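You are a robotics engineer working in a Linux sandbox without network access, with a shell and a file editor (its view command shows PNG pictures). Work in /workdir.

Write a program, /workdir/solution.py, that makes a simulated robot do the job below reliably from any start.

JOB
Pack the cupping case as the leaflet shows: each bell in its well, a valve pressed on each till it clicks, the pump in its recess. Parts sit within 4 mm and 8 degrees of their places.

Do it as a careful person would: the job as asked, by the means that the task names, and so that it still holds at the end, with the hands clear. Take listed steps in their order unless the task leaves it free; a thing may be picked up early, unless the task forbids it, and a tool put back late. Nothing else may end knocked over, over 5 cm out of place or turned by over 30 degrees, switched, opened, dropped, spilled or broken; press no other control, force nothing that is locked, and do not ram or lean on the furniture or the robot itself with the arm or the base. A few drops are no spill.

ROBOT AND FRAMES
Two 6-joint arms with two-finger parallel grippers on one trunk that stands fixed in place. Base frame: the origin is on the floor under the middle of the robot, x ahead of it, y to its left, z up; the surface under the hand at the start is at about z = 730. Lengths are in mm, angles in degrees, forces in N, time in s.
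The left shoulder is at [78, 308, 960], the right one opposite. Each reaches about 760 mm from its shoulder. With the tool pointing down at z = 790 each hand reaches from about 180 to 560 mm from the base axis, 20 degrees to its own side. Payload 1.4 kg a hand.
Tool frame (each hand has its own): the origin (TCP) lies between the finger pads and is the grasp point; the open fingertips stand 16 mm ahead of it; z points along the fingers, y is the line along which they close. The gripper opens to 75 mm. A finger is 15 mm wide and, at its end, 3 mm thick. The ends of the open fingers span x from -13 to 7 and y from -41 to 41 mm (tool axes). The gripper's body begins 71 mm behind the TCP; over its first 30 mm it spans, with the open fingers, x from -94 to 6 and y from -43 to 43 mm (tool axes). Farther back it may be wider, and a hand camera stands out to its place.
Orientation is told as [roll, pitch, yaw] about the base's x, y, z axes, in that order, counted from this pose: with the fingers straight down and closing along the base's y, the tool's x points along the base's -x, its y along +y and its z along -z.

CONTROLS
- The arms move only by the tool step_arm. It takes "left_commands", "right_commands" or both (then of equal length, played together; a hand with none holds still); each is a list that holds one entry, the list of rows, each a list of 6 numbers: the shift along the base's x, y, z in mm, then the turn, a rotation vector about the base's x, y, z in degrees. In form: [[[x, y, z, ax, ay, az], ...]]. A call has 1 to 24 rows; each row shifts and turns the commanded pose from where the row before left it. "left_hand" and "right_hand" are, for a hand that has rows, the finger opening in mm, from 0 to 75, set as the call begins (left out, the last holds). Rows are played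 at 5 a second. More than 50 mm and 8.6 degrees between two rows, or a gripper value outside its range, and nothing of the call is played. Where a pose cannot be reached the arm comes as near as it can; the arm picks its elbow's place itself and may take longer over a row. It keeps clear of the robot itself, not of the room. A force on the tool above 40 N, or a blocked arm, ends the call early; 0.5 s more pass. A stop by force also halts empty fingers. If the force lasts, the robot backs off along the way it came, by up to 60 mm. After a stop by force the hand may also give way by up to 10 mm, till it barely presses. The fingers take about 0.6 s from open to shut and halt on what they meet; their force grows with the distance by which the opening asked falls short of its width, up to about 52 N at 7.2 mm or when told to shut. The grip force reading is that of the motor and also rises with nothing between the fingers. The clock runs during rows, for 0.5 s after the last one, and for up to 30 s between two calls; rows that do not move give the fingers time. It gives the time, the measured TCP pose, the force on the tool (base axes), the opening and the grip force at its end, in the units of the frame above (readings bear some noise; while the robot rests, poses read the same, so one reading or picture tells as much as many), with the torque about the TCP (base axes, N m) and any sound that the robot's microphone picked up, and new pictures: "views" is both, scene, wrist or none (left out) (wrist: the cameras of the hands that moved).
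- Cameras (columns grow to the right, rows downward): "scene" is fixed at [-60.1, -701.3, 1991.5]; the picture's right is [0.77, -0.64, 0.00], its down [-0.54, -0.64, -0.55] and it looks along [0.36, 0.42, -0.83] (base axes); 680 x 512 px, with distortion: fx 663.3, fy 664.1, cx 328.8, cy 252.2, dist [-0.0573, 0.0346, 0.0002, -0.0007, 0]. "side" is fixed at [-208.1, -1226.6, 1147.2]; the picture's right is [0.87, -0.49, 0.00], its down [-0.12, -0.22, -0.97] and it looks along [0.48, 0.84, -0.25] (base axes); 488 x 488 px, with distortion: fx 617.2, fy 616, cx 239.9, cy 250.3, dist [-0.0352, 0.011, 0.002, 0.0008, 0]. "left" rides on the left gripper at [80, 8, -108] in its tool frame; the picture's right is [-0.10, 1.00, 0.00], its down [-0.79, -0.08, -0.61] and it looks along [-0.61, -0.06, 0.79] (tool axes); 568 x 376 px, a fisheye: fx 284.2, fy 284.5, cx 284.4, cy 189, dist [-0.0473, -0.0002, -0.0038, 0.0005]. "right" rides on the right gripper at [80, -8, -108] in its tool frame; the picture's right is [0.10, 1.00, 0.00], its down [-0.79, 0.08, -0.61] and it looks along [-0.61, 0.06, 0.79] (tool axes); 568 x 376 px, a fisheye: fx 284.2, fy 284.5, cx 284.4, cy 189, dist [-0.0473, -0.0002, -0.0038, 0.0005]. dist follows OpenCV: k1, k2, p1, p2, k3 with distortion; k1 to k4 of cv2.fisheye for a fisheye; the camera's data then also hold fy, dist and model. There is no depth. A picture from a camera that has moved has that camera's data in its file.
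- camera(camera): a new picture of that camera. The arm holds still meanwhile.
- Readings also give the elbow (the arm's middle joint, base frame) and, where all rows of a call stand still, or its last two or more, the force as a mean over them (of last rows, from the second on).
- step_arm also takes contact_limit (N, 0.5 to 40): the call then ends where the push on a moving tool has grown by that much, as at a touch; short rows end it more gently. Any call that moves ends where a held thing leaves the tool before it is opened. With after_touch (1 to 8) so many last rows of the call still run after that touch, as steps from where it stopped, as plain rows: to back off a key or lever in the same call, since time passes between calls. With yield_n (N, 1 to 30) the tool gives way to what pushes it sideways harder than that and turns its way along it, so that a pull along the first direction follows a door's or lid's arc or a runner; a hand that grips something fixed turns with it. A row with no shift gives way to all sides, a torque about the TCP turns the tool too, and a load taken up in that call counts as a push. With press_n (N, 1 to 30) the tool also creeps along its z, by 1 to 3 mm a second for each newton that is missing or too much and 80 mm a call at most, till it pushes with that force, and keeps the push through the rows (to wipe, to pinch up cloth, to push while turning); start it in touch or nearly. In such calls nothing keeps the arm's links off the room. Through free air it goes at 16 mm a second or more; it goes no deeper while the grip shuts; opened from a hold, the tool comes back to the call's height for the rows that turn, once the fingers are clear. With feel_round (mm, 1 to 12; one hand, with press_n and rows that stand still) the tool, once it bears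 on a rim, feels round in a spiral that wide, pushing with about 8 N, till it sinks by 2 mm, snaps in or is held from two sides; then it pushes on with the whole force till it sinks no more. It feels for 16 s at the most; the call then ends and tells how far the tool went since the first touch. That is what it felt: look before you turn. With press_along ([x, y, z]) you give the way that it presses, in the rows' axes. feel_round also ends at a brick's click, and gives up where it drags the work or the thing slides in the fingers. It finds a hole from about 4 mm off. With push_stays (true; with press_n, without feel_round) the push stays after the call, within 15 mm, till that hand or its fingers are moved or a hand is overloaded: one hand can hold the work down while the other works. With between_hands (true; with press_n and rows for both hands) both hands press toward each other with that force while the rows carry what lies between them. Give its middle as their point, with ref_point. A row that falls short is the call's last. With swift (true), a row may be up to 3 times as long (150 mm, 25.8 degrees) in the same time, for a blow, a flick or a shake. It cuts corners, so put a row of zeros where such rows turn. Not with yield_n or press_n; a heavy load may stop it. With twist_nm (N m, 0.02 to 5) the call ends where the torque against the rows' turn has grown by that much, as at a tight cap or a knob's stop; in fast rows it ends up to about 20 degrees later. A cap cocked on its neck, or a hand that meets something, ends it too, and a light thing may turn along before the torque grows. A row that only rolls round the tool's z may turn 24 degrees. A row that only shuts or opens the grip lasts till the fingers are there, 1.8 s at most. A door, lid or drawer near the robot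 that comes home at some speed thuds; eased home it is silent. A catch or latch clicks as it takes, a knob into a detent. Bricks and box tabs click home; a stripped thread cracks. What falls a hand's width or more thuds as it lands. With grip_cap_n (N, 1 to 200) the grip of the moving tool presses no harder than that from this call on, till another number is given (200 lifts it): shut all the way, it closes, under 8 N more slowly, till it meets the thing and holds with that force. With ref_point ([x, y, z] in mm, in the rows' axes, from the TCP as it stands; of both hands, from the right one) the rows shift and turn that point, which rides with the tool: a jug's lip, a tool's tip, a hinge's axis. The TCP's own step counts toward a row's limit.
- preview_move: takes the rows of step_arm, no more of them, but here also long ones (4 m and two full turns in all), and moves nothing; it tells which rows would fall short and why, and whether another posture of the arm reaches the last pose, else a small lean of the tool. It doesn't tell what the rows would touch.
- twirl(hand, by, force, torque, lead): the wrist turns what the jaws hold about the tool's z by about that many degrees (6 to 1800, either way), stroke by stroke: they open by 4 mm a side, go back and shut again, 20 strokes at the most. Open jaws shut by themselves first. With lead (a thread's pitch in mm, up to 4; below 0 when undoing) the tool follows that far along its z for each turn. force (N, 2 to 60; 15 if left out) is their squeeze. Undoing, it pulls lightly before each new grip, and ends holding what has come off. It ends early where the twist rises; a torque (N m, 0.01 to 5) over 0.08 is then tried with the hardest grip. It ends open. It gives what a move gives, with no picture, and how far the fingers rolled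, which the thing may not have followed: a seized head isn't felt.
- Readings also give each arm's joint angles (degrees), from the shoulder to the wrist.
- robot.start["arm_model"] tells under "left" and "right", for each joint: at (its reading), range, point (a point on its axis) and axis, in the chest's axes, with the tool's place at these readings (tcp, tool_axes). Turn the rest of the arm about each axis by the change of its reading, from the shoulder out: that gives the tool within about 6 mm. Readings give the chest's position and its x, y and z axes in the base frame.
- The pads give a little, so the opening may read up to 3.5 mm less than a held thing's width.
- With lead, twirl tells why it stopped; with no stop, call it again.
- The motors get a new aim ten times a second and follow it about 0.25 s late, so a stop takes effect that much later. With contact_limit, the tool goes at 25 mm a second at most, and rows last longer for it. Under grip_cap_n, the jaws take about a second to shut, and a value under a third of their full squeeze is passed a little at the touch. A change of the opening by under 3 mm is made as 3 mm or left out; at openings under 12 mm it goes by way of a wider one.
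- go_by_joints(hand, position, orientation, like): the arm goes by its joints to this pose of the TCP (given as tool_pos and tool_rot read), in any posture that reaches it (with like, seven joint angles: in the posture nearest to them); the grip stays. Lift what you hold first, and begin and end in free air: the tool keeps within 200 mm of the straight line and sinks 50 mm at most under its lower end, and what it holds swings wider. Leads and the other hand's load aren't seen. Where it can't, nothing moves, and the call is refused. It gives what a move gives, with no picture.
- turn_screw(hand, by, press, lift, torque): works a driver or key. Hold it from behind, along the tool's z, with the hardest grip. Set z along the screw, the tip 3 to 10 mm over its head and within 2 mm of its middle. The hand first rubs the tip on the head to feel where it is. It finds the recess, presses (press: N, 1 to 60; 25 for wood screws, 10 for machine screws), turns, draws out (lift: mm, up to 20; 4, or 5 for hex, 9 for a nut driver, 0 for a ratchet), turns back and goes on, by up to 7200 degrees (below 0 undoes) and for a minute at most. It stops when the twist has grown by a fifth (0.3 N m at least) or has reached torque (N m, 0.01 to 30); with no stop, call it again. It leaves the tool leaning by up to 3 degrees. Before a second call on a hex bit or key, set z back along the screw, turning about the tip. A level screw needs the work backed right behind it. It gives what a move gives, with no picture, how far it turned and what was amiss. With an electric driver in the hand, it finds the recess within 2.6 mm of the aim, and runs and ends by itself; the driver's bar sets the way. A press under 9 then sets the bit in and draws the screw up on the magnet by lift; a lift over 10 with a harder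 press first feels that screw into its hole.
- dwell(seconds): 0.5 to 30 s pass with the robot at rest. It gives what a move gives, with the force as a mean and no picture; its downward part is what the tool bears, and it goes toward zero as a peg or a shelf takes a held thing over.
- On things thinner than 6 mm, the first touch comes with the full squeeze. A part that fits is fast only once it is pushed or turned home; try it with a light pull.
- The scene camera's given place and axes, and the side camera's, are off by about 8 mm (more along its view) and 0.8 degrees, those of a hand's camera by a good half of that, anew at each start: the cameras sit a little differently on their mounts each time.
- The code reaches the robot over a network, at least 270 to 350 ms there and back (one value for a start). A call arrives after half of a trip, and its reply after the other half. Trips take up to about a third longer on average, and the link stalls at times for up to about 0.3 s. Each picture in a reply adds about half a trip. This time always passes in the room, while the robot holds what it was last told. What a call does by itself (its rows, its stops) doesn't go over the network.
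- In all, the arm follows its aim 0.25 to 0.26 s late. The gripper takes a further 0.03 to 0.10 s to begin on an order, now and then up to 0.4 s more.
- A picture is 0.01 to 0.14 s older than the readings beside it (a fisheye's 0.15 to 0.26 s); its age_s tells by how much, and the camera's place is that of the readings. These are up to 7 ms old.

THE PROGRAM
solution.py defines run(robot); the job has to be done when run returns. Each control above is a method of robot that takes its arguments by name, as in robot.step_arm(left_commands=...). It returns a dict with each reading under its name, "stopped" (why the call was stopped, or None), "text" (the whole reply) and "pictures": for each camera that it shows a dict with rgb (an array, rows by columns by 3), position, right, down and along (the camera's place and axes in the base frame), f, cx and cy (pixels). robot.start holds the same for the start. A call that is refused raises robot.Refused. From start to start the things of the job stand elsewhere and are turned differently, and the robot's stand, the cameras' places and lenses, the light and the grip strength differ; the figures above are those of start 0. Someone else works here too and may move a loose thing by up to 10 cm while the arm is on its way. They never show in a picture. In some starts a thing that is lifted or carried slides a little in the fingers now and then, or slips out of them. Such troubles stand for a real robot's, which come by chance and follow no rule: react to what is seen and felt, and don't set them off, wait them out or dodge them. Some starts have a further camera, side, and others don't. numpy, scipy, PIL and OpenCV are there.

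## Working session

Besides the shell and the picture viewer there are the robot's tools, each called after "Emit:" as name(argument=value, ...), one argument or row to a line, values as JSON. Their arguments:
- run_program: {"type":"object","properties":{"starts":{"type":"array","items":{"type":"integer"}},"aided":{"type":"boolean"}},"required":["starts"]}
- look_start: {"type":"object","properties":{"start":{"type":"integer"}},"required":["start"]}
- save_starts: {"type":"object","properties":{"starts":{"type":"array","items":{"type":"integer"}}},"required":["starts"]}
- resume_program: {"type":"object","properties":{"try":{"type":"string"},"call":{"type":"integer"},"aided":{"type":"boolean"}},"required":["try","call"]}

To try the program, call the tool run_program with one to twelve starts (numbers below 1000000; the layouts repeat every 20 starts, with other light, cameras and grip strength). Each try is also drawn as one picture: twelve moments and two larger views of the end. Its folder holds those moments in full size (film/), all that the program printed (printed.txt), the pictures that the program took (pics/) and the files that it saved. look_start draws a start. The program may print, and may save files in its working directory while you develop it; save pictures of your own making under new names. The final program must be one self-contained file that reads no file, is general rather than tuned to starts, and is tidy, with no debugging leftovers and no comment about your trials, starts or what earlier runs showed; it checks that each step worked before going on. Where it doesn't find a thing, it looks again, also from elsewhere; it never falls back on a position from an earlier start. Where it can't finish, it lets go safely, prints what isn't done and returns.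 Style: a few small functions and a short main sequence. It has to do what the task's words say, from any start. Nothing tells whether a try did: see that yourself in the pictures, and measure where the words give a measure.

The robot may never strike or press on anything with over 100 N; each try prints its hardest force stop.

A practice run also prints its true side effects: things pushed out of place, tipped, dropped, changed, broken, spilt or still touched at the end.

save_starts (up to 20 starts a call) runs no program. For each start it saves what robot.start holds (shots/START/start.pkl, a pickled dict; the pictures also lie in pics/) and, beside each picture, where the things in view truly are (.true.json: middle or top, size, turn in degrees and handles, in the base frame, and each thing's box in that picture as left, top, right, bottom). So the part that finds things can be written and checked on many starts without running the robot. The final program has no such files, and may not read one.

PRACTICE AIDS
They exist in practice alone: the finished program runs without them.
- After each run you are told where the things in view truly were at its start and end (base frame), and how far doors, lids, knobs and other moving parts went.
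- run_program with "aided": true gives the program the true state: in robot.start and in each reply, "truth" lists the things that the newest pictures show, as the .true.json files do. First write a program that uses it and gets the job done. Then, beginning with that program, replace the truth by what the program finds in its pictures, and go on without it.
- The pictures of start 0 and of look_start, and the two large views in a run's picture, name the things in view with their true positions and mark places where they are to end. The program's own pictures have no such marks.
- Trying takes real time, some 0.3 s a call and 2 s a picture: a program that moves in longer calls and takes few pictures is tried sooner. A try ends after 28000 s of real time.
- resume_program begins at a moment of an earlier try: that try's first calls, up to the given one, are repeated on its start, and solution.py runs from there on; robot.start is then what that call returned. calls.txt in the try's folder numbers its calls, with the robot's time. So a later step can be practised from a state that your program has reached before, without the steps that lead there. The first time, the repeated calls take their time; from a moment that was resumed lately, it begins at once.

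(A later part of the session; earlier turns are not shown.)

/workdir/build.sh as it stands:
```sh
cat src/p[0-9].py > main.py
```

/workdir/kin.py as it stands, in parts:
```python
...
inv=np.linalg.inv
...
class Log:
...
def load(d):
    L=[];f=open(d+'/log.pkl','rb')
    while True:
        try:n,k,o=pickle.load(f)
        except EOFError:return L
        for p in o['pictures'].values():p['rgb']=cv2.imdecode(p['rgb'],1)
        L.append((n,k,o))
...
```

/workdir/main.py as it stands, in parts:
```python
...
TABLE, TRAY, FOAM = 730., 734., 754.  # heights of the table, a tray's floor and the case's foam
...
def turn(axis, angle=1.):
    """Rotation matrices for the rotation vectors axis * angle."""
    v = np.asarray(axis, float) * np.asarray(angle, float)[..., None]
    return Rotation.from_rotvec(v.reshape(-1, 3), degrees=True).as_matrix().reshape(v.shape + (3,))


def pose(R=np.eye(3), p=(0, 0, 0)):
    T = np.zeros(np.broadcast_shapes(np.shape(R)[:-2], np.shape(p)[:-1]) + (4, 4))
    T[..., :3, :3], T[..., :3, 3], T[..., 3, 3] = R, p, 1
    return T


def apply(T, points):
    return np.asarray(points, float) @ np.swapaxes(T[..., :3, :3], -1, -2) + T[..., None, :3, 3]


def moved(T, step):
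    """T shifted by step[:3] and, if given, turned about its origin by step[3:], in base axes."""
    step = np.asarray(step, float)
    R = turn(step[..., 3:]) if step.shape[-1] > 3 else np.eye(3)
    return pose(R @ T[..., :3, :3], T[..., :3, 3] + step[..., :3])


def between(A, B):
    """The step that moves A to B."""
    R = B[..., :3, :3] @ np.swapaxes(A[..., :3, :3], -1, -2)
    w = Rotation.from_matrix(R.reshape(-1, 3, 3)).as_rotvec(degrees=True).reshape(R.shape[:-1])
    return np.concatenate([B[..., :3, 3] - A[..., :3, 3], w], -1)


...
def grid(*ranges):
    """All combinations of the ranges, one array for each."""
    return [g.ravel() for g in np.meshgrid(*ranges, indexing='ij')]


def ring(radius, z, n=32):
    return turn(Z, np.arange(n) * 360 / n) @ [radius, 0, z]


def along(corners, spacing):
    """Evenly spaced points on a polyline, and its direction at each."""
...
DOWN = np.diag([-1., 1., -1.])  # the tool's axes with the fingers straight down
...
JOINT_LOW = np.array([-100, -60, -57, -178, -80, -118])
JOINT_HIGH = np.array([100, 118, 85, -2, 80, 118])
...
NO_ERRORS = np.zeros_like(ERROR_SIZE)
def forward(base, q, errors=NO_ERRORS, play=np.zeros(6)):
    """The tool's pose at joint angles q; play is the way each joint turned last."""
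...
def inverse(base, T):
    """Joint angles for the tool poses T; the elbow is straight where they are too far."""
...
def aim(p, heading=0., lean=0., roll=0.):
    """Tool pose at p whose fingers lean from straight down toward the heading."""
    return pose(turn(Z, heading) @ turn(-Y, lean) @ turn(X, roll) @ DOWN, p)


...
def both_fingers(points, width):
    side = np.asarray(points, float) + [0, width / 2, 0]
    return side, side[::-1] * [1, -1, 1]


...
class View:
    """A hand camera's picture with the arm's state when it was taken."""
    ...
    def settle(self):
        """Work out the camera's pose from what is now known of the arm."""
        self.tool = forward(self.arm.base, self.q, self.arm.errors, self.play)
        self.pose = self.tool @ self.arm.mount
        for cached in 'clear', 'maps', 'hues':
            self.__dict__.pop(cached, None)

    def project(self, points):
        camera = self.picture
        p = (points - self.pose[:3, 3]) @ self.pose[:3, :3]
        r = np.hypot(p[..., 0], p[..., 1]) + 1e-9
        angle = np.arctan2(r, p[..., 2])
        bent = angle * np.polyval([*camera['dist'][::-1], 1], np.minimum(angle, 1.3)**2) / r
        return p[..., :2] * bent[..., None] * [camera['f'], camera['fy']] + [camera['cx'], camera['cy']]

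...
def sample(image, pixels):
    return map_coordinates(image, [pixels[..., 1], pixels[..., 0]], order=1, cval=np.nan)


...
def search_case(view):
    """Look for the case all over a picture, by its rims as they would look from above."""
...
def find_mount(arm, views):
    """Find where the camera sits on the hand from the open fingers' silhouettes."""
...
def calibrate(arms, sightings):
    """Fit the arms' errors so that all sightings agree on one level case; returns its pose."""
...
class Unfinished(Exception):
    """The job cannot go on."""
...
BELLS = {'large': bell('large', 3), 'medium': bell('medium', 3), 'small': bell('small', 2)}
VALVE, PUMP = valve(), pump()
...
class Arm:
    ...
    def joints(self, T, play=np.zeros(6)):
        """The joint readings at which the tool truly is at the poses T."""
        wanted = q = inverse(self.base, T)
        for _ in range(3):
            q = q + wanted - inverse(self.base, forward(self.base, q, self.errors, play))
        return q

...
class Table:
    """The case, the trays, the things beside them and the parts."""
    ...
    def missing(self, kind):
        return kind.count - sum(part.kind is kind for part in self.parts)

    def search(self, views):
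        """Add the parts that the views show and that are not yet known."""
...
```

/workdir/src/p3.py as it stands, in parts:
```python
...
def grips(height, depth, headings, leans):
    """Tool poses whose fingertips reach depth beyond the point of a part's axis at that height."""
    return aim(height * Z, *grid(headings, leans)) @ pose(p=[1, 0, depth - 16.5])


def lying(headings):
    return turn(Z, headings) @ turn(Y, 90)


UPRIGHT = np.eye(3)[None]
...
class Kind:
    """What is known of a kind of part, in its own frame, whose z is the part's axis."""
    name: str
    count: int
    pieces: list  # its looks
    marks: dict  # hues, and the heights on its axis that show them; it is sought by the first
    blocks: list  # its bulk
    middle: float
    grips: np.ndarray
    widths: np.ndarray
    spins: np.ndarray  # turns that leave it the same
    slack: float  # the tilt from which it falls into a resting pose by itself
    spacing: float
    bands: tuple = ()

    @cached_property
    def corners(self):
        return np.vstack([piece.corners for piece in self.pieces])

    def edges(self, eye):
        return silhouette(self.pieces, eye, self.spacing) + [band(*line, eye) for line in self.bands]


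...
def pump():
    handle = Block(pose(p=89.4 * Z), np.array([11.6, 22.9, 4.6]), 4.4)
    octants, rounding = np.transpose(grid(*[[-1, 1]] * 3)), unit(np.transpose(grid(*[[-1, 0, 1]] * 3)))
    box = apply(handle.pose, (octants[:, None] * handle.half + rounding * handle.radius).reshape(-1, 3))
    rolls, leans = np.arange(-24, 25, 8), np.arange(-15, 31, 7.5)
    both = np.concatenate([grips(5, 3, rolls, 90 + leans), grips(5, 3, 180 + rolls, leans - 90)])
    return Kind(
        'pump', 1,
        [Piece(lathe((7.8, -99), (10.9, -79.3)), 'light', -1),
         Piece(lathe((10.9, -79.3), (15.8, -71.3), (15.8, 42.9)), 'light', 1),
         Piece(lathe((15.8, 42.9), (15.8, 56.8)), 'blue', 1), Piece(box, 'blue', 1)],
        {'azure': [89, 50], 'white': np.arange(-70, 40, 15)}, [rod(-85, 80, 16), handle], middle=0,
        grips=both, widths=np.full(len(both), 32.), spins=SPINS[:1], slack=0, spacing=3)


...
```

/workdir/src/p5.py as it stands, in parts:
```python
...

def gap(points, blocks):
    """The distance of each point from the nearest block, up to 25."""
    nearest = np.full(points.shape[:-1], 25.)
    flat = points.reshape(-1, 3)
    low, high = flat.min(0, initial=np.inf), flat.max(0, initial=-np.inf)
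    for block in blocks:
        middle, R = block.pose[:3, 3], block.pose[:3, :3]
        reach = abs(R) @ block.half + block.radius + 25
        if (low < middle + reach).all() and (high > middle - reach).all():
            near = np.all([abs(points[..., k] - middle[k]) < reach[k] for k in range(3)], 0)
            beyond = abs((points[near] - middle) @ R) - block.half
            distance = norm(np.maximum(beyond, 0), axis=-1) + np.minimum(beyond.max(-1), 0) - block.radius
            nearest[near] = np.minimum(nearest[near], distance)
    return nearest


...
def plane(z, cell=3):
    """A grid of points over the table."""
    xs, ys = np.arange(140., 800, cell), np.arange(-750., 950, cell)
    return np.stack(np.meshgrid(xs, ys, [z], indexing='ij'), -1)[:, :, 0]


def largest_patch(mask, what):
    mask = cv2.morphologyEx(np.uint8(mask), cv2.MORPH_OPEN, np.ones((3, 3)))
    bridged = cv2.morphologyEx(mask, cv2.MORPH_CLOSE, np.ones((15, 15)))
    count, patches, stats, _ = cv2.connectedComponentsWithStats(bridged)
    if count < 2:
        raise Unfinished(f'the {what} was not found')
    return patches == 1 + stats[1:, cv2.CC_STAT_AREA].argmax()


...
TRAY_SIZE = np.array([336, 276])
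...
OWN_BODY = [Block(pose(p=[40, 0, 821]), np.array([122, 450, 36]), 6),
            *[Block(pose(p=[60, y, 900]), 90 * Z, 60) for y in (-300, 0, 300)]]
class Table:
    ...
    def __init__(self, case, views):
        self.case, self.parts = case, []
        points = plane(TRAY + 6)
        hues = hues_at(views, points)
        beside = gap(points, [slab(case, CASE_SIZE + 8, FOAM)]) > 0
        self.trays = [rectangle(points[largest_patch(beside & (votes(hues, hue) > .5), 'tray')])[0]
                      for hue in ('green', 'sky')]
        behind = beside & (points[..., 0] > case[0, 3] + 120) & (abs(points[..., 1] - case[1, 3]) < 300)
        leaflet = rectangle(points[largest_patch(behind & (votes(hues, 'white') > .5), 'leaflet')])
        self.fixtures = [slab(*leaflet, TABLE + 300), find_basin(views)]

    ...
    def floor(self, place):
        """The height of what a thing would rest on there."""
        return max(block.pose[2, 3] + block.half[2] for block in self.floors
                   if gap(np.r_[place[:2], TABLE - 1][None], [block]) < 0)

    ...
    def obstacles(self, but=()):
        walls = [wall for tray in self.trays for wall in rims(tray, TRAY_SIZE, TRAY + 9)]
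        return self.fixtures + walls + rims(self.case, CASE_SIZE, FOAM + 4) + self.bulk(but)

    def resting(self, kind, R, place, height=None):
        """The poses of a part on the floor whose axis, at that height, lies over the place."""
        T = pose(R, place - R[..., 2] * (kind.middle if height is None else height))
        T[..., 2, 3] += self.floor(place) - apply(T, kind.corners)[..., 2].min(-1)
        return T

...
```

View /workdir/v/a.png

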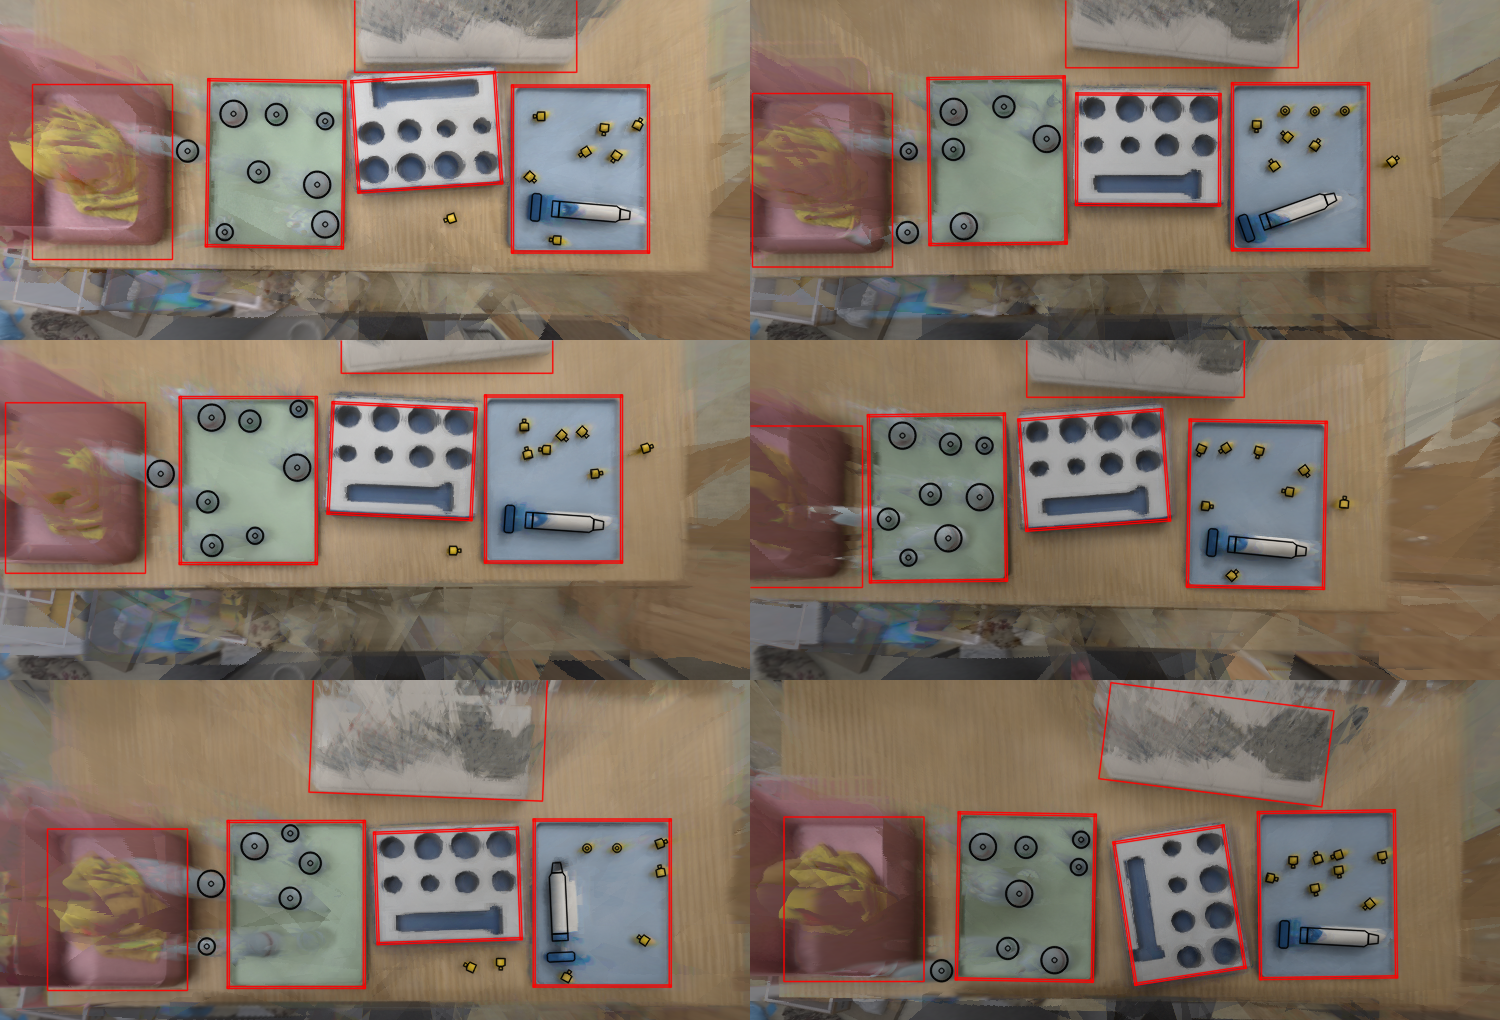

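```bash
cd /workdir; python3 - <<'E'
s=open('src/p5.py').read()
s=s.replace('''def gap(points, blocks):
    """The distance of each point from the nearest block, up to 25."""
    nearest = np.full(points.shape[:-1], 25.)''','''def gap(points, blocks, most=20.):
    """The distance of each point from the nearest block, or most if that is less."""
    nearest = np.full(points.shape[:-1], float(most))''').replace("block.radius + 25","block.radius + most")
s=s.replace('''def largest_patch(mask, what):''','''def largest_patch(mask, what, bridge=15):''').replace("np.ones((15, 15))","np.ones((bridge, bridge))").replace("> .5), 'leaflet')]","> .5), 'leaflet', 1)]")
open('src/p5.py','w').write(s)
E
cat > src/p6.py <<'E'


# ---------------------------------------------------------------- planning

LIFT = 60 * Z  # from a grip up to where the hand looks at it
SLOP = 12  # how much wider than a part the fingers open


def finger_points(width):
    corners = np.array([[5, 0, -50], [5, 0, 16.8], [-7, 0, 16.8], [-48, 0, -34], [-65, 0, -45], [-91, 0, -54]])
    face = np.vstack([along(corners, 8)[0], corners[1:], [-1, 0, 16.8]])
    back = face + np.outer(np.interp(face[:, 2], [-53, -11, 16.8], [25, 7.6, 3]), Y)
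    return np.vstack(both_fingers(np.vstack([face, back]), width))


# Points on the gripper's body, its camera and the wrist.
HAND = np.vstack([np.transpose(grid(np.linspace(-94, 6, 5), np.linspace(-43, 43, 5), [-58, -101])),
                  np.transpose(grid([73, 103], [-19, 0, 19], [-97, -127])),
                  np.transpose(grid([25, 50], [-12, 12], [-105])), np.transpose(grid([-120], [-25, 25], [-145, -185])),
                  *[ring(35, z, 8) - 44 * X for z in (-140, -190, -240)]])


def room(table, arm, q, width, but):
    """How far the hand stays from everything at the joint angles q; the fingers may near the floor."""
    true, read = forward(arm.base, q, arm.errors), forward(arm.base, q)
    fingers, hand = apply(true, finger_points(width)), apply(true, HAND)
    things, floors = table.obstacles(but) + OWN_BODY, table.floors
    return np.min([gap(fingers, things).min(1), 8 * gap(fingers, floors).min(1),
                   gap(hand, things + floors).min(1) - 3, gap(apply(read, HAND), OWN_BODY).min(1)], 0)


def grip_costs(table, arm, kind, T, but):
    """How awkward it is to hold a part at the pose T, by spin and grip; infinite where it cannot be."""
    tools = T @ kind.spins[:, None] @ kind.grips
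    tilt, roll = np.degrees([np.arccos(np.clip(-tools[..., 2, 2], -1, 1)), np.arcsin(abs(tools[..., 2, 1]) * .999)])
    costs, usable = np.full(tilt.shape, np.inf), (tilt < 54) & (roll < 25)
    for lift in 0 * Z, LIFT:
        q = inverse(arm.base, moved(tools, lift))
        usable &= ((q > JOINT_LOW - 8) & (q < JOINT_HIGH + 8)).all(-1)
    for width in set(kind.widths):
        chosen = usable & (kind.widths == width)
        if chosen.any():
            q, high = arm.joints(moved(tools[chosen], [[0 * Z], [LIFT]]))
            margin = np.min([q - JOINT_LOW, JOINT_HIGH - q, high - JOINT_LOW + 6, JOINT_HIGH - high], (0, 2))
            free = room(table, arm, q, min(75, width + SLOP), but)
            cost = ((tilt[chosen] / 30)**2 + (roll[chosen] / 8)**2 + (q[:, 4] / 45)**2 + (q[:, 5] / 90)**2
                    + (np.maximum(12 - margin, 0) / 6)**2 + (np.maximum(9 - free, 0) / 3)**2
                    + 20 * np.maximum(1.5 - free, 0))
            costs[chosen] = np.where((margin > 0) & (free > -2), cost, np.inf)
    return costs


def free_places(table, kind):
    """Roomy places on and between the trays where a part can be set down for a new grip."""
    points = plane(TABLE + 5, 10).reshape(-1, 3)
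    corners = np.vstack([apply(tray, np.c_[np.transpose(grid([-.5, .5], [-.5, .5])) * TRAY_SIZE, [0] * 4])
                         for tray in table.trays])
    borders = ConvexHull(corners[:, :2]).equations
    inside = -(points[:, :2] @ borders[:, :2].T + borders[:, 2]).max(1)
    radius = norm(kind.corners - kind.middle * Z, axis=1).max()
    space = np.minimum(inside + 15, gap(points, table.obstacles() + table.floors[-1:], radius + 50))
    wishes = [[300, 0], *[[x, y * side] for x, y in ((300, 200), (420, 200), (350, 330)) for side in (1, -1)]]
    best = {np.argmax(space - .3 * norm(points[:, :2] - wish, axis=1)) for wish in wishes}
    return [points[k] for k in best if space[k] > radius + 8]


# One carry: the tool's pose in the part's frame, and the part's pose when it is let go.
Leg = namedtuple('Leg', 'cost arm part grip end final')


def plan(table, arms, parts, goal, host=None):
    """The first leg of the easiest way to bring one of the parts, all of a kind, to the goal."""
    kind = parts[0].kind

    def costs(T, but):
        return np.array([grip_costs(table, arm, kind, T, but) for arm in arms])

    def tool(T, options, arm, grip):
        return T @ kind.spins[options[arm, :, grip].argmin()] @ kind.grips[grip]

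    tilts = norm(between(kind.grips[:, None], kind.grips)[..., 3:], axis=-1)
    letting_go = np.where(tilts <= kind.slack + .1, (tilts / 12)**2, np.inf) + 6
    sources = [costs(part.pose, [part]) for part in parts]
    ends = [(goal, 2 * costs(goal @ pose(p=kind.drop * goal[2, :3]), [host]))]
    for attitudes in [], UPRIGHT[:kind.slack], lying(np.arange(0, 360, 45)):
        stops = [T for place in free_places(table, kind) for T in table.resting(kind, attitudes, place)
                 ] if len(attitudes) else []
        ends += [(T, costs(T, [])) for T in stops]
        here = np.array([options.min(1) for _, options in ends])
        onward = np.full(here.shape, np.inf)  # by end, arm and grip: the cost from the release on
        onward[0] = here[0]
        for _ in range(3):
            ahead = (here + onward.min(0)).min((1, 2))
            onward[1:] = ((here[..., None, :] + letting_go).min(-1) + ahead[:, None, None])[1:]
        totals = np.array([options.min(1) + onward for options in sources])
        if totals.min() < 14:
            break
    if np.isinf(totals.min()):
        return None
    source, end, arm, grip = np.unravel_index(totals.argmin(), totals.shape)
    held = tool(np.eye(4), sources[source], arm, grip)
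    release = (here[end, arm] + letting_go[grip]).argmin() if end else grip
    return Leg(totals.min(), arms[arm], parts[source], held, tool(*ends[end], arm, release) @ inv(held), end == 0)
E
python3 - <<'E'
s=open('/workdir/src/p3.py').read()
s=s.replace("    bands: tuple = ()\n","    bands: tuple = ()\n    drop: float = 0  # how far above its place in the case it is let go\n").replace("slack=0, spacing=3)","slack=0, spacing=3, drop=10)")
open('/workdir/src/p3.py','w').write(s)
E
python3 - <<'E'
import json,glob,pickle
for s in range(20):
    n={}
    for f in glob.glob(f'/workdir/shots/{s}/pics/*true.json'):
        for t in json.load(open(f))['things']:n[(t['name'],tuple(t['centre']))]=t
    print(s,len(n),end='; ')
print(json.load(open(f)).keys())
E
```

```text
0 16; 1 16; 2 16; 3 16; 4 16; 5 16; 6 16; 7 16; 8 16; 9 16; 10 16; 11 16; 12 16; 13 16; 14 16; 15 16; 16 16; 17 16; 18 16; 19 16; dict_keys(['time_s', 'things'])
```

```bash
cd /workdir; python3 - <<'E'
import kin,numpy as np
L=kin.load('runs/007_start0')
print(len(L))
for i,(n,k,o) in enumerate(L):
    if i<len(L)-62 or i>len(L)-22:continue
    h='left' if 'left_commands' in k else 'right'
    if h+'_commands' not in k: print(i,n,k);continue
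    r=np.array(k[h+'_commands'][0]);print(i,h,len(r),r.sum(0)[:3],{a:b for a,b in k.items() if 'comm' not in a},o['t'],o[h+'_tool_pos'],o[h+'_ft_force'],o['stopped'])
print(L[-1][2]['text'])
E
```

```text
220
158 right 1 [ 0.   0.  -0.4] {} 209.5 [445.1, -99.2, 801.1] [1.0, 0.4, 0.4] None
159 right 1 [ 0.   0.  -0.4] {} 210.5 [445.1, -99.2, 800.9] [-0.9, 0.4, 0.2] None
160 right 1 [ 0.   0.  -0.4] {} 211.6 [445.1, -99.2, 801.0] [1.2, 0.8, 0.3] None
161 right 1 [ 0.   0.  -0.4] {} 212.6 [445.6, -98.9, 800.7] [-0.2, -0.7, 0.8] None
162 right 1 [0.  0.  0.4] {} 213.6 [445.5, -99.0, 800.7] [-2.0, -1.1, 0.2] None
163 right 1 [0.  0.  0.4] {} 214.7 [445.5, -99.0, 800.9] [-2.0, -1.3, -0.1] None
164 right 1 [0.  0.  0.4] {} 215.7 [445.5, -99.0, 800.8] [-1.9, -1.5, -0.1] None
165 right 1 [0.  0.  0.4] {} 216.7 [445.5, -98.9, 800.8] [-2.9, -1.9, -0.5] None
166 right 1 [0.  0.  0.4] {} 217.8 [445.5, -98.9, 800.8] [-1.8, -1.2, 0.1] None
167 right 1 [0.  0.  0.4] {} 218.9 [445.6, -98.9, 800.8] [-3.0, -1.4, 0.0] None
168 right 1 [0.  0.  0.4] {} 219.9 [445.4, -99.0, 801.1] [-2.8, -1.5, -0.4] None
169 right 1 [0.  0.  0.4] {} 221.0 [445.3, -98.9, 801.4] [-0.9, -0.4, -0.8] None
170 right 1 [0.  0.  0.4] {} 222.0 [445.4, -99.0, 801.2] [-1.9, -0.7, 0.1] None
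171 right 1 [0.  0.  0.4] {} 223.1 [445.0, -99.2, 801.4] [-1.5, -1.3, 0.4] None
172 right 1 [0.  0.  0.4] {} 224.2 [444.7, -99.4, 801.4] [-4.1, -2.9, -0.3] None
173 right 1 [0.  0.  0.4] {} 225.3 [444.8, -99.3, 801.5] [-0.9, -0.5, -0.7] None
174 right 1 [ 0.07 -2.65  8.57] {} 226.3 [442.7, -101.9, 807.0] [0.0, 0.4, -0.7] None
175 right 2 [  2.67  -0.58 -26.72] {} 227.6 [447.7, -100.1, 788.7] [4.3, 2.9, -0.4] None
176 right 1 [ -2.45  -2.75 -12.77] {} 228.7 [444.3, -103.3, 774.5] [-9.8, -3.9, 0.8] None
177 right 1 [ 0.  0. -1.] {} 229.7 [444.6, -103.3, 773.4] [-2.7, -0.1, 0.0] None
178 right 1 [ 0.  0. -1.] {} 230.8 [444.4, -103.6, 772.3] [-2.8, -1.2, 0.2] None
179 right 1 [ 0.  0. -1.] {} 231.9 [445.0, -103.4, 771.9] [-1.0, 0.0, -0.3] None
180 right 1 [ 0.  0. -1.] {} 232.9 [445.4, -102.2, 771.9] [5.2, 2.8, -0.5] None
181 right 1 [ 0.  0. -1.] {} 234.0 [445.7, -102.4, 771.0] [4.7, 2.0, 1.8] None
182 right 1 [ 0.  0. -1.] {} 235.0 [445.9, -103.2, 770.9] [-3.1, -1.2, 1.7] None
183 right 1 [ 0.  0. -1.] {} 236.0 [446.0, -103.1, 770.9] [-3.3, -1.5, 2.4] None
184 right 1 [ 0.  0. -1.] {} 237.1 [446.0, -103.2, 770.8] [-5.0, -1.6, 2.1] None
185 right 1 [ 0.  0. -1.] {} 238.1 [445.7, -102.8, 770.6] [-6.0, -3.2, 2.4] None
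186 right 1 [ 0.  0. -1.] {} 239.1 [446.1, -103.1, 770.7] [-0.8, 0.1, 3.4] None
187 right 1 [ 0.  0. -1.] {} 240.2 [446.0, -103.1, 770.7] [-0.2, 1.0, 3.8] None
188 right 1 [ 0.  0. -1.] {} 241.2 [446.1, -103.2, 770.6] [-0.3, 0.6, 4.3] None
189 right 1 [ 0.  0. -1.] {} 242.3 [446.0, -103.1, 770.6] [-0.7, 1.0, 4.1] None
190 right 1 [ 0.  0. -1.] {} 243.3 [446.1, -103.1, 770.5] [-0.4, 0.0, 5.3] None
191 right 3 [ 0.11 -0.28 40.07] {} 244.8 [444.5, -104.9, 794.4] [-0.1, 0.3, -0.6] None
192 right 8 [  1.2    1.86 -30.13] {'contact_limit': 5} 246.1 [444.2, -104.8, 793.5] [-1.7, -0.7, 1.2] stopped in row 2 (right hand): the force on the tool changed by as much as was asked; the commanded pose now lies on the row's line, as far along as the tool got
193 right 1 [ 1.36  1.6  10.79] {} 247.1 [446.9, -103.2, 801.0] [4.9, 2.6, -0.8] None
194 right 10 [ -1.48   0.35 -36.77] {'contact_limit': 10} 249.9 [447.7, -103.0, 771.0] [0.8, 1.2, 1.2] None
195 right 2 [-2.27 -0.23 32.97] {} 251.2 [441.5, -104.6, 794.3] [-1.9, -1.2, -2.1] None
196 right 3 [ 0.05 -0.4  50.08] {} 252.7 [442.1, -104.2, 846.1] [-5.6, -4.2, -2.0] None
197 right 7 [-120.7     0.99  -35.91] {} 255.0 [323.9, -103.4, 813.5] [2.8, 0.6, 0.7] None
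198 right 3 [ -3.5    1.04 -57.51] {} 256.4 [322.2, -101.0, 760.7] [-0.2, 1.4, 1.3] None
t: 283.5
left_tool_pos: [247.6, 432.4, 958.8]
left_tool_rot: [-0.1, 0.1, 35.1]
left_ft_force: [0.1, 1.6, -0.1]
left_ft_torque: [0.0, 0.02, -0.01]
left_gripper_width: 74.9
left_grasp_force: 0.1
left_joint angles: [-35.3, 0.7, 0.0, 108.8, 70.7, 89.9, -0.2]
left_elbow: [79.1, 312.9, 1224.0]
right_tool_pos: [320.5, -104.9, 822.5]
right_tool_rot: [1.7, 2.8, 28.6]
right_ft_force: [1.9, 2.1, -2.2]
right_ft_torque: [0.02, -0.06, -0.07]
right_gripper_width: 0.0
right_grasp_force: 32.9
right_joint angles: [35.0, 32.0, 0.0, 101.1, 49.5, 88.0, 6.3]
right_elbow: [191.1, -208.0, 1184.1]
right joints allow a turn about the tool's z of: [110.0, -130.0]
chest position: [-0.1, -0.1, 960.0]
chest axes: [[1.0, 0.0, 0.0], [0.0, 1.0, 0.0], [0.0, 0.0, 1.0]]
```

```bash
cd /workdir; cat > src/p4.py <<'E'


# ---------------------------------------------------------------- moving an arm

class Arm:
    """One arm, moved by the true pose of its tool."""

    def __init__(self, robot, side):
        self.robot, self.side = robot, side
        self.inward = -1 if side == 'left' else 1
        self.base = np.array([60., -300 * self.inward, 960])
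        self.errors, self.white = NO_ERRORS, np.ones(3)
        self.q, self.play = np.zeros(6), np.zeros(6)
        self.note(robot.start)
        camera = robot.start['pictures'][side]
        axes = Rotation.from_matrix(np.transpose([camera[key] for key in ('right', 'down', 'along')]))
        self.mount = inv(self.tool) @ pose(axes.as_matrix(), camera['position'])

    def note(self, reply):
        angles = Rotation.from_euler('xyz', reply[f'{self.side}_tool_rot'], degrees=True)
        q = inverse(self.base, pose(angles.as_matrix() @ DOWN, reply[f'{self.side}_tool_pos']))
        self.q, self.play = q, np.clip(self.play + (q - self.q) / .2, -1, 1)
        self.width = reply[f'{self.side}_gripper_width']
        self.reply = reply

    @property
    def tool(self):
        return forward(self.base, self.q, self.errors, self.play)

    def joints(self, T, play=np.zeros(6)):
        """The joint readings at which the tool truly is at the poses T."""
        wanted = q = inverse(self.base, T)
        for _ in range(3):
            q = q + wanted - inverse(self.base, forward(self.base, q, self.errors, play))
        return q

    def post(self, heading, reach, height, lean):
        """A tool pose given from the arm's foot; the heading counts toward the other arm."""
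        heading *= self.inward
        return aim(self.base * [1, 1, 0] + turn(Z, heading) @ [reach, 0, height], heading, lean)

    def step(self, rows, opening=None, **options):
        """Play rows of steps; False if the arm was stopped on the way."""
        if opening is not None:
            options[f'{self.side}_hand'] = float(min(opening, 75))
        for first in range(0, len(rows), 24):
            options[f'{self.side}_commands'] = [np.asarray(rows, float)[first:first + 24].tolist()]
            self.note(self.robot.step_arm(**options))
            if self.reply['stopped']:
                return False
        return True

    def rest(self, rows=1, **options):
        return self.step(np.zeros((rows, 6)), **options)

    def follow(self, path, **options):
        """Go through a series of joint angles."""
        poses = forward(self.base, np.vstack([self.q, path]))
        return self.step(between(poses[:-1], poses[1:]), **options)

    def line(self, T, pace=20, **options):
        """Move the tool straight to T, by about pace mm a row."""
        step = between(self.tool, T)
        count = int(max(norm(step[:3]) / pace, norm(step[3:]) / 5)) + 1
        poses = moved(self.tool, np.outer(np.arange(1, count + 1) / count, step))
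        return self.follow(self.joints(poses, self.play), **options)

    def place(self, point, tolerance, held=np.zeros(3), tries=4, **options):
        """Shift the tool until the point held in its frame lies at the given one; True if it does."""
        for attempt in range(tries + 1):
            miss = point - apply(self.tool, [held])[0]
            if norm(miss) < tolerance or attempt == tries or not self.line(moved(self.tool, miss), **options):
                return norm(miss) < tolerance

    def path(self, T, rise=0):
        """Joint angles that lead to T, with the shoulder raised by that angle on the way."""
        end, raised = self.joints(T), rise * np.array([0, -1, 0, 1, 0, 0])
        corners = [self.q, *np.clip([self.q + raised, end + raised], JOINT_LOW, JOINT_HIGH), end]
        fine = np.vstack([np.linspace(a, b, 300) for a, b in zip(corners, corners[1:])])
        poses = forward(self.base, fine)
        steps = between(poses[:-1], poses[1:])
        rows = np.cumsum(np.maximum(norm(steps[:, :3], axis=1) / 35, norm(steps[:, 3:], axis=1) / 7))
        count = int(rows[-1]) + 1
        return fine[1:][np.searchsorted(rows, rows[-1] * (np.arange(1, count + 1) / count))]

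    def look(self):
        self.rest(views='wrist')
        return View(self, self.reply['pictures'][self.side])
E
cat > src/p7.py <<'E'


# ---------------------------------------------------------------- looking round

# Heading, reach, height and lean of a hand that surveys the table; it waits at the first.
POSTS = [(-35, 230, 960, 0), (-28, 400, 950, 8), (0, 400, 950, 8), (30, 400, 950, 8), (40, 250, 960, 0),
         (0, 210, 960, 0)]
# Place (as seen from the arm), height, heading, lean and roll of a hand that views the case.
CASE_POSTS = [(-40, 60, 860, -50, 0, 0), (-20, 0, 850, -80, 20, 0), (-60, -60, 860, -20, 25, 12),
              (0, 0, 850, 0, 10, -12), (-20, -60, 860, 50, 0, 0), (-20, 0, 850, 80, -20, 0)]


def case_posts(arm, case):
    """Poses from which the arm sees the case, with its joints at many different angles."""
    toward = case[:3, 3] - arm.base
    bearing = np.degrees(np.arctan2(toward[1], toward[0]))
    for ahead, aside, height, heading, lean, roll in CASE_POSTS:
        places = [[ahead - back, aside, height - FOAM] for back in range(0, 300, 10)]
        poses = aim(case[:3, 3] + places @ turn(Z, bearing).T, bearing + heading, lean, roll)
        q = inverse(arm.base, poses)
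        yield from poses[((q > JOINT_LOW + 5) & (q < JOINT_HIGH - 5)).all(1)][:1]


def visit(arm, poses):
    """Look from each of the poses, then go back to wait."""
    views = []
    for T in poses:
        arm.follow(arm.path(T), opening=75)
        views.append(arm.look())
    arm.follow(arm.path(arm.post(*POSTS[0])))
    return views


def balance_white(arm, views, case):
    """Take the case's foam as white."""
    foam = apply(case, np.transpose(grid([-70, 0, 70], [37, -36], 0)))
    colours = np.vstack([np.transpose([sample(np.where(view.clear, channel, np.nan), view.project(foam))
                                       for channel in np.moveaxis(view.picture['rgb'], 2, 0)]) for view in views])
    arm.white = np.nanmedian(colours / colours.mean(1, keepdims=True), 0)


def measure_arms(arms):
    """Calibrate the arms and their cameras; returns the case's pose and the views taken."""
    for arm in arms:
        visit(arm, [])
    views = {arm: visit(arm, [arm.post(*post) for post in POSTS]) for arm in arms}
    sightings = []
    for arm in arms:
        find_mount(arm, views[arm])
        for view in views[arm]:
            view.settle()
        sightings += [(view, found) for view in views[arm][3:] if (found := search_case(view))]
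    if not sightings:
        raise Unfinished('the case was not found')
    case = max(sightings, key=lambda sighting: sighting[1].matched)[1].pose
    for arm in arms:
        close = visit(arm, case_posts(arm, case))
        sightings += [(view, found) for view in close if (found := search_case(view))]
        views[arm] += close
    case = calibrate(arms, sightings)
    for arm in arms:
        for view in views[arm]:
            view.settle()
        balance_white(arm, views[arm], case)
    return case, [view for arm in arms for view in views[arm]]
E
sh build.sh
cat > dev.py <<'E'
import sys; sys.path.insert(0,'/workdir')
import main
from main import *
import kin,pickle,glob,time,os
np.set_printoptions(precision=2,suppress=True,linewidth=200)
def notes(o):
    return [l for l in o['text'].split('\n') if l and not l.startswith(('left_','right_','t:','chest')) and 'allow a turn' not in l]
def say(a,m=''):
    o,h=a.reply,a.side
    print(m,o['t'],a.tool[:3,3],'F',o[h+'_ft_force'],'w',o[h+'_gripper_width'],o[h+'_grasp_force'],notes(o))
KINDS={k.name:k for k in (*BELLS.values(),VALVE,PUMP)}
class P(pickle.Pickler):
    def persistent_id(s,o):
        if isinstance(o,Kind):return o.name
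        if isinstance(o,kin.Log):return 'robot'
def dump(o,f):P(open(f,'wb')).dump(o)
def undump(f,robot=None):
    class U(pickle.Unpickler):
        def persistent_load(s,n):return KINDS.get(n,robot)
    return U(open(f,'rb')).load()
E
cat > solution.py <<'E'
import sys; sys.path.insert(0,'/workdir')
from dev import *
def run(robot):
    robot=kin.Log(robot)
    arms=[Arm(robot,h) for h in ('left','right')]
    case,views=measure_arms(arms)
    t=Table(case,views);t.search(views)
    for v in views:v.settle()
    dump((arms,t,views),'setup.pkl')
    print(arms[1].reply['t'],[t.missing(k) for k in KINDS.values()])
E
python3 -c "import main"
```

```text
(no output)
```

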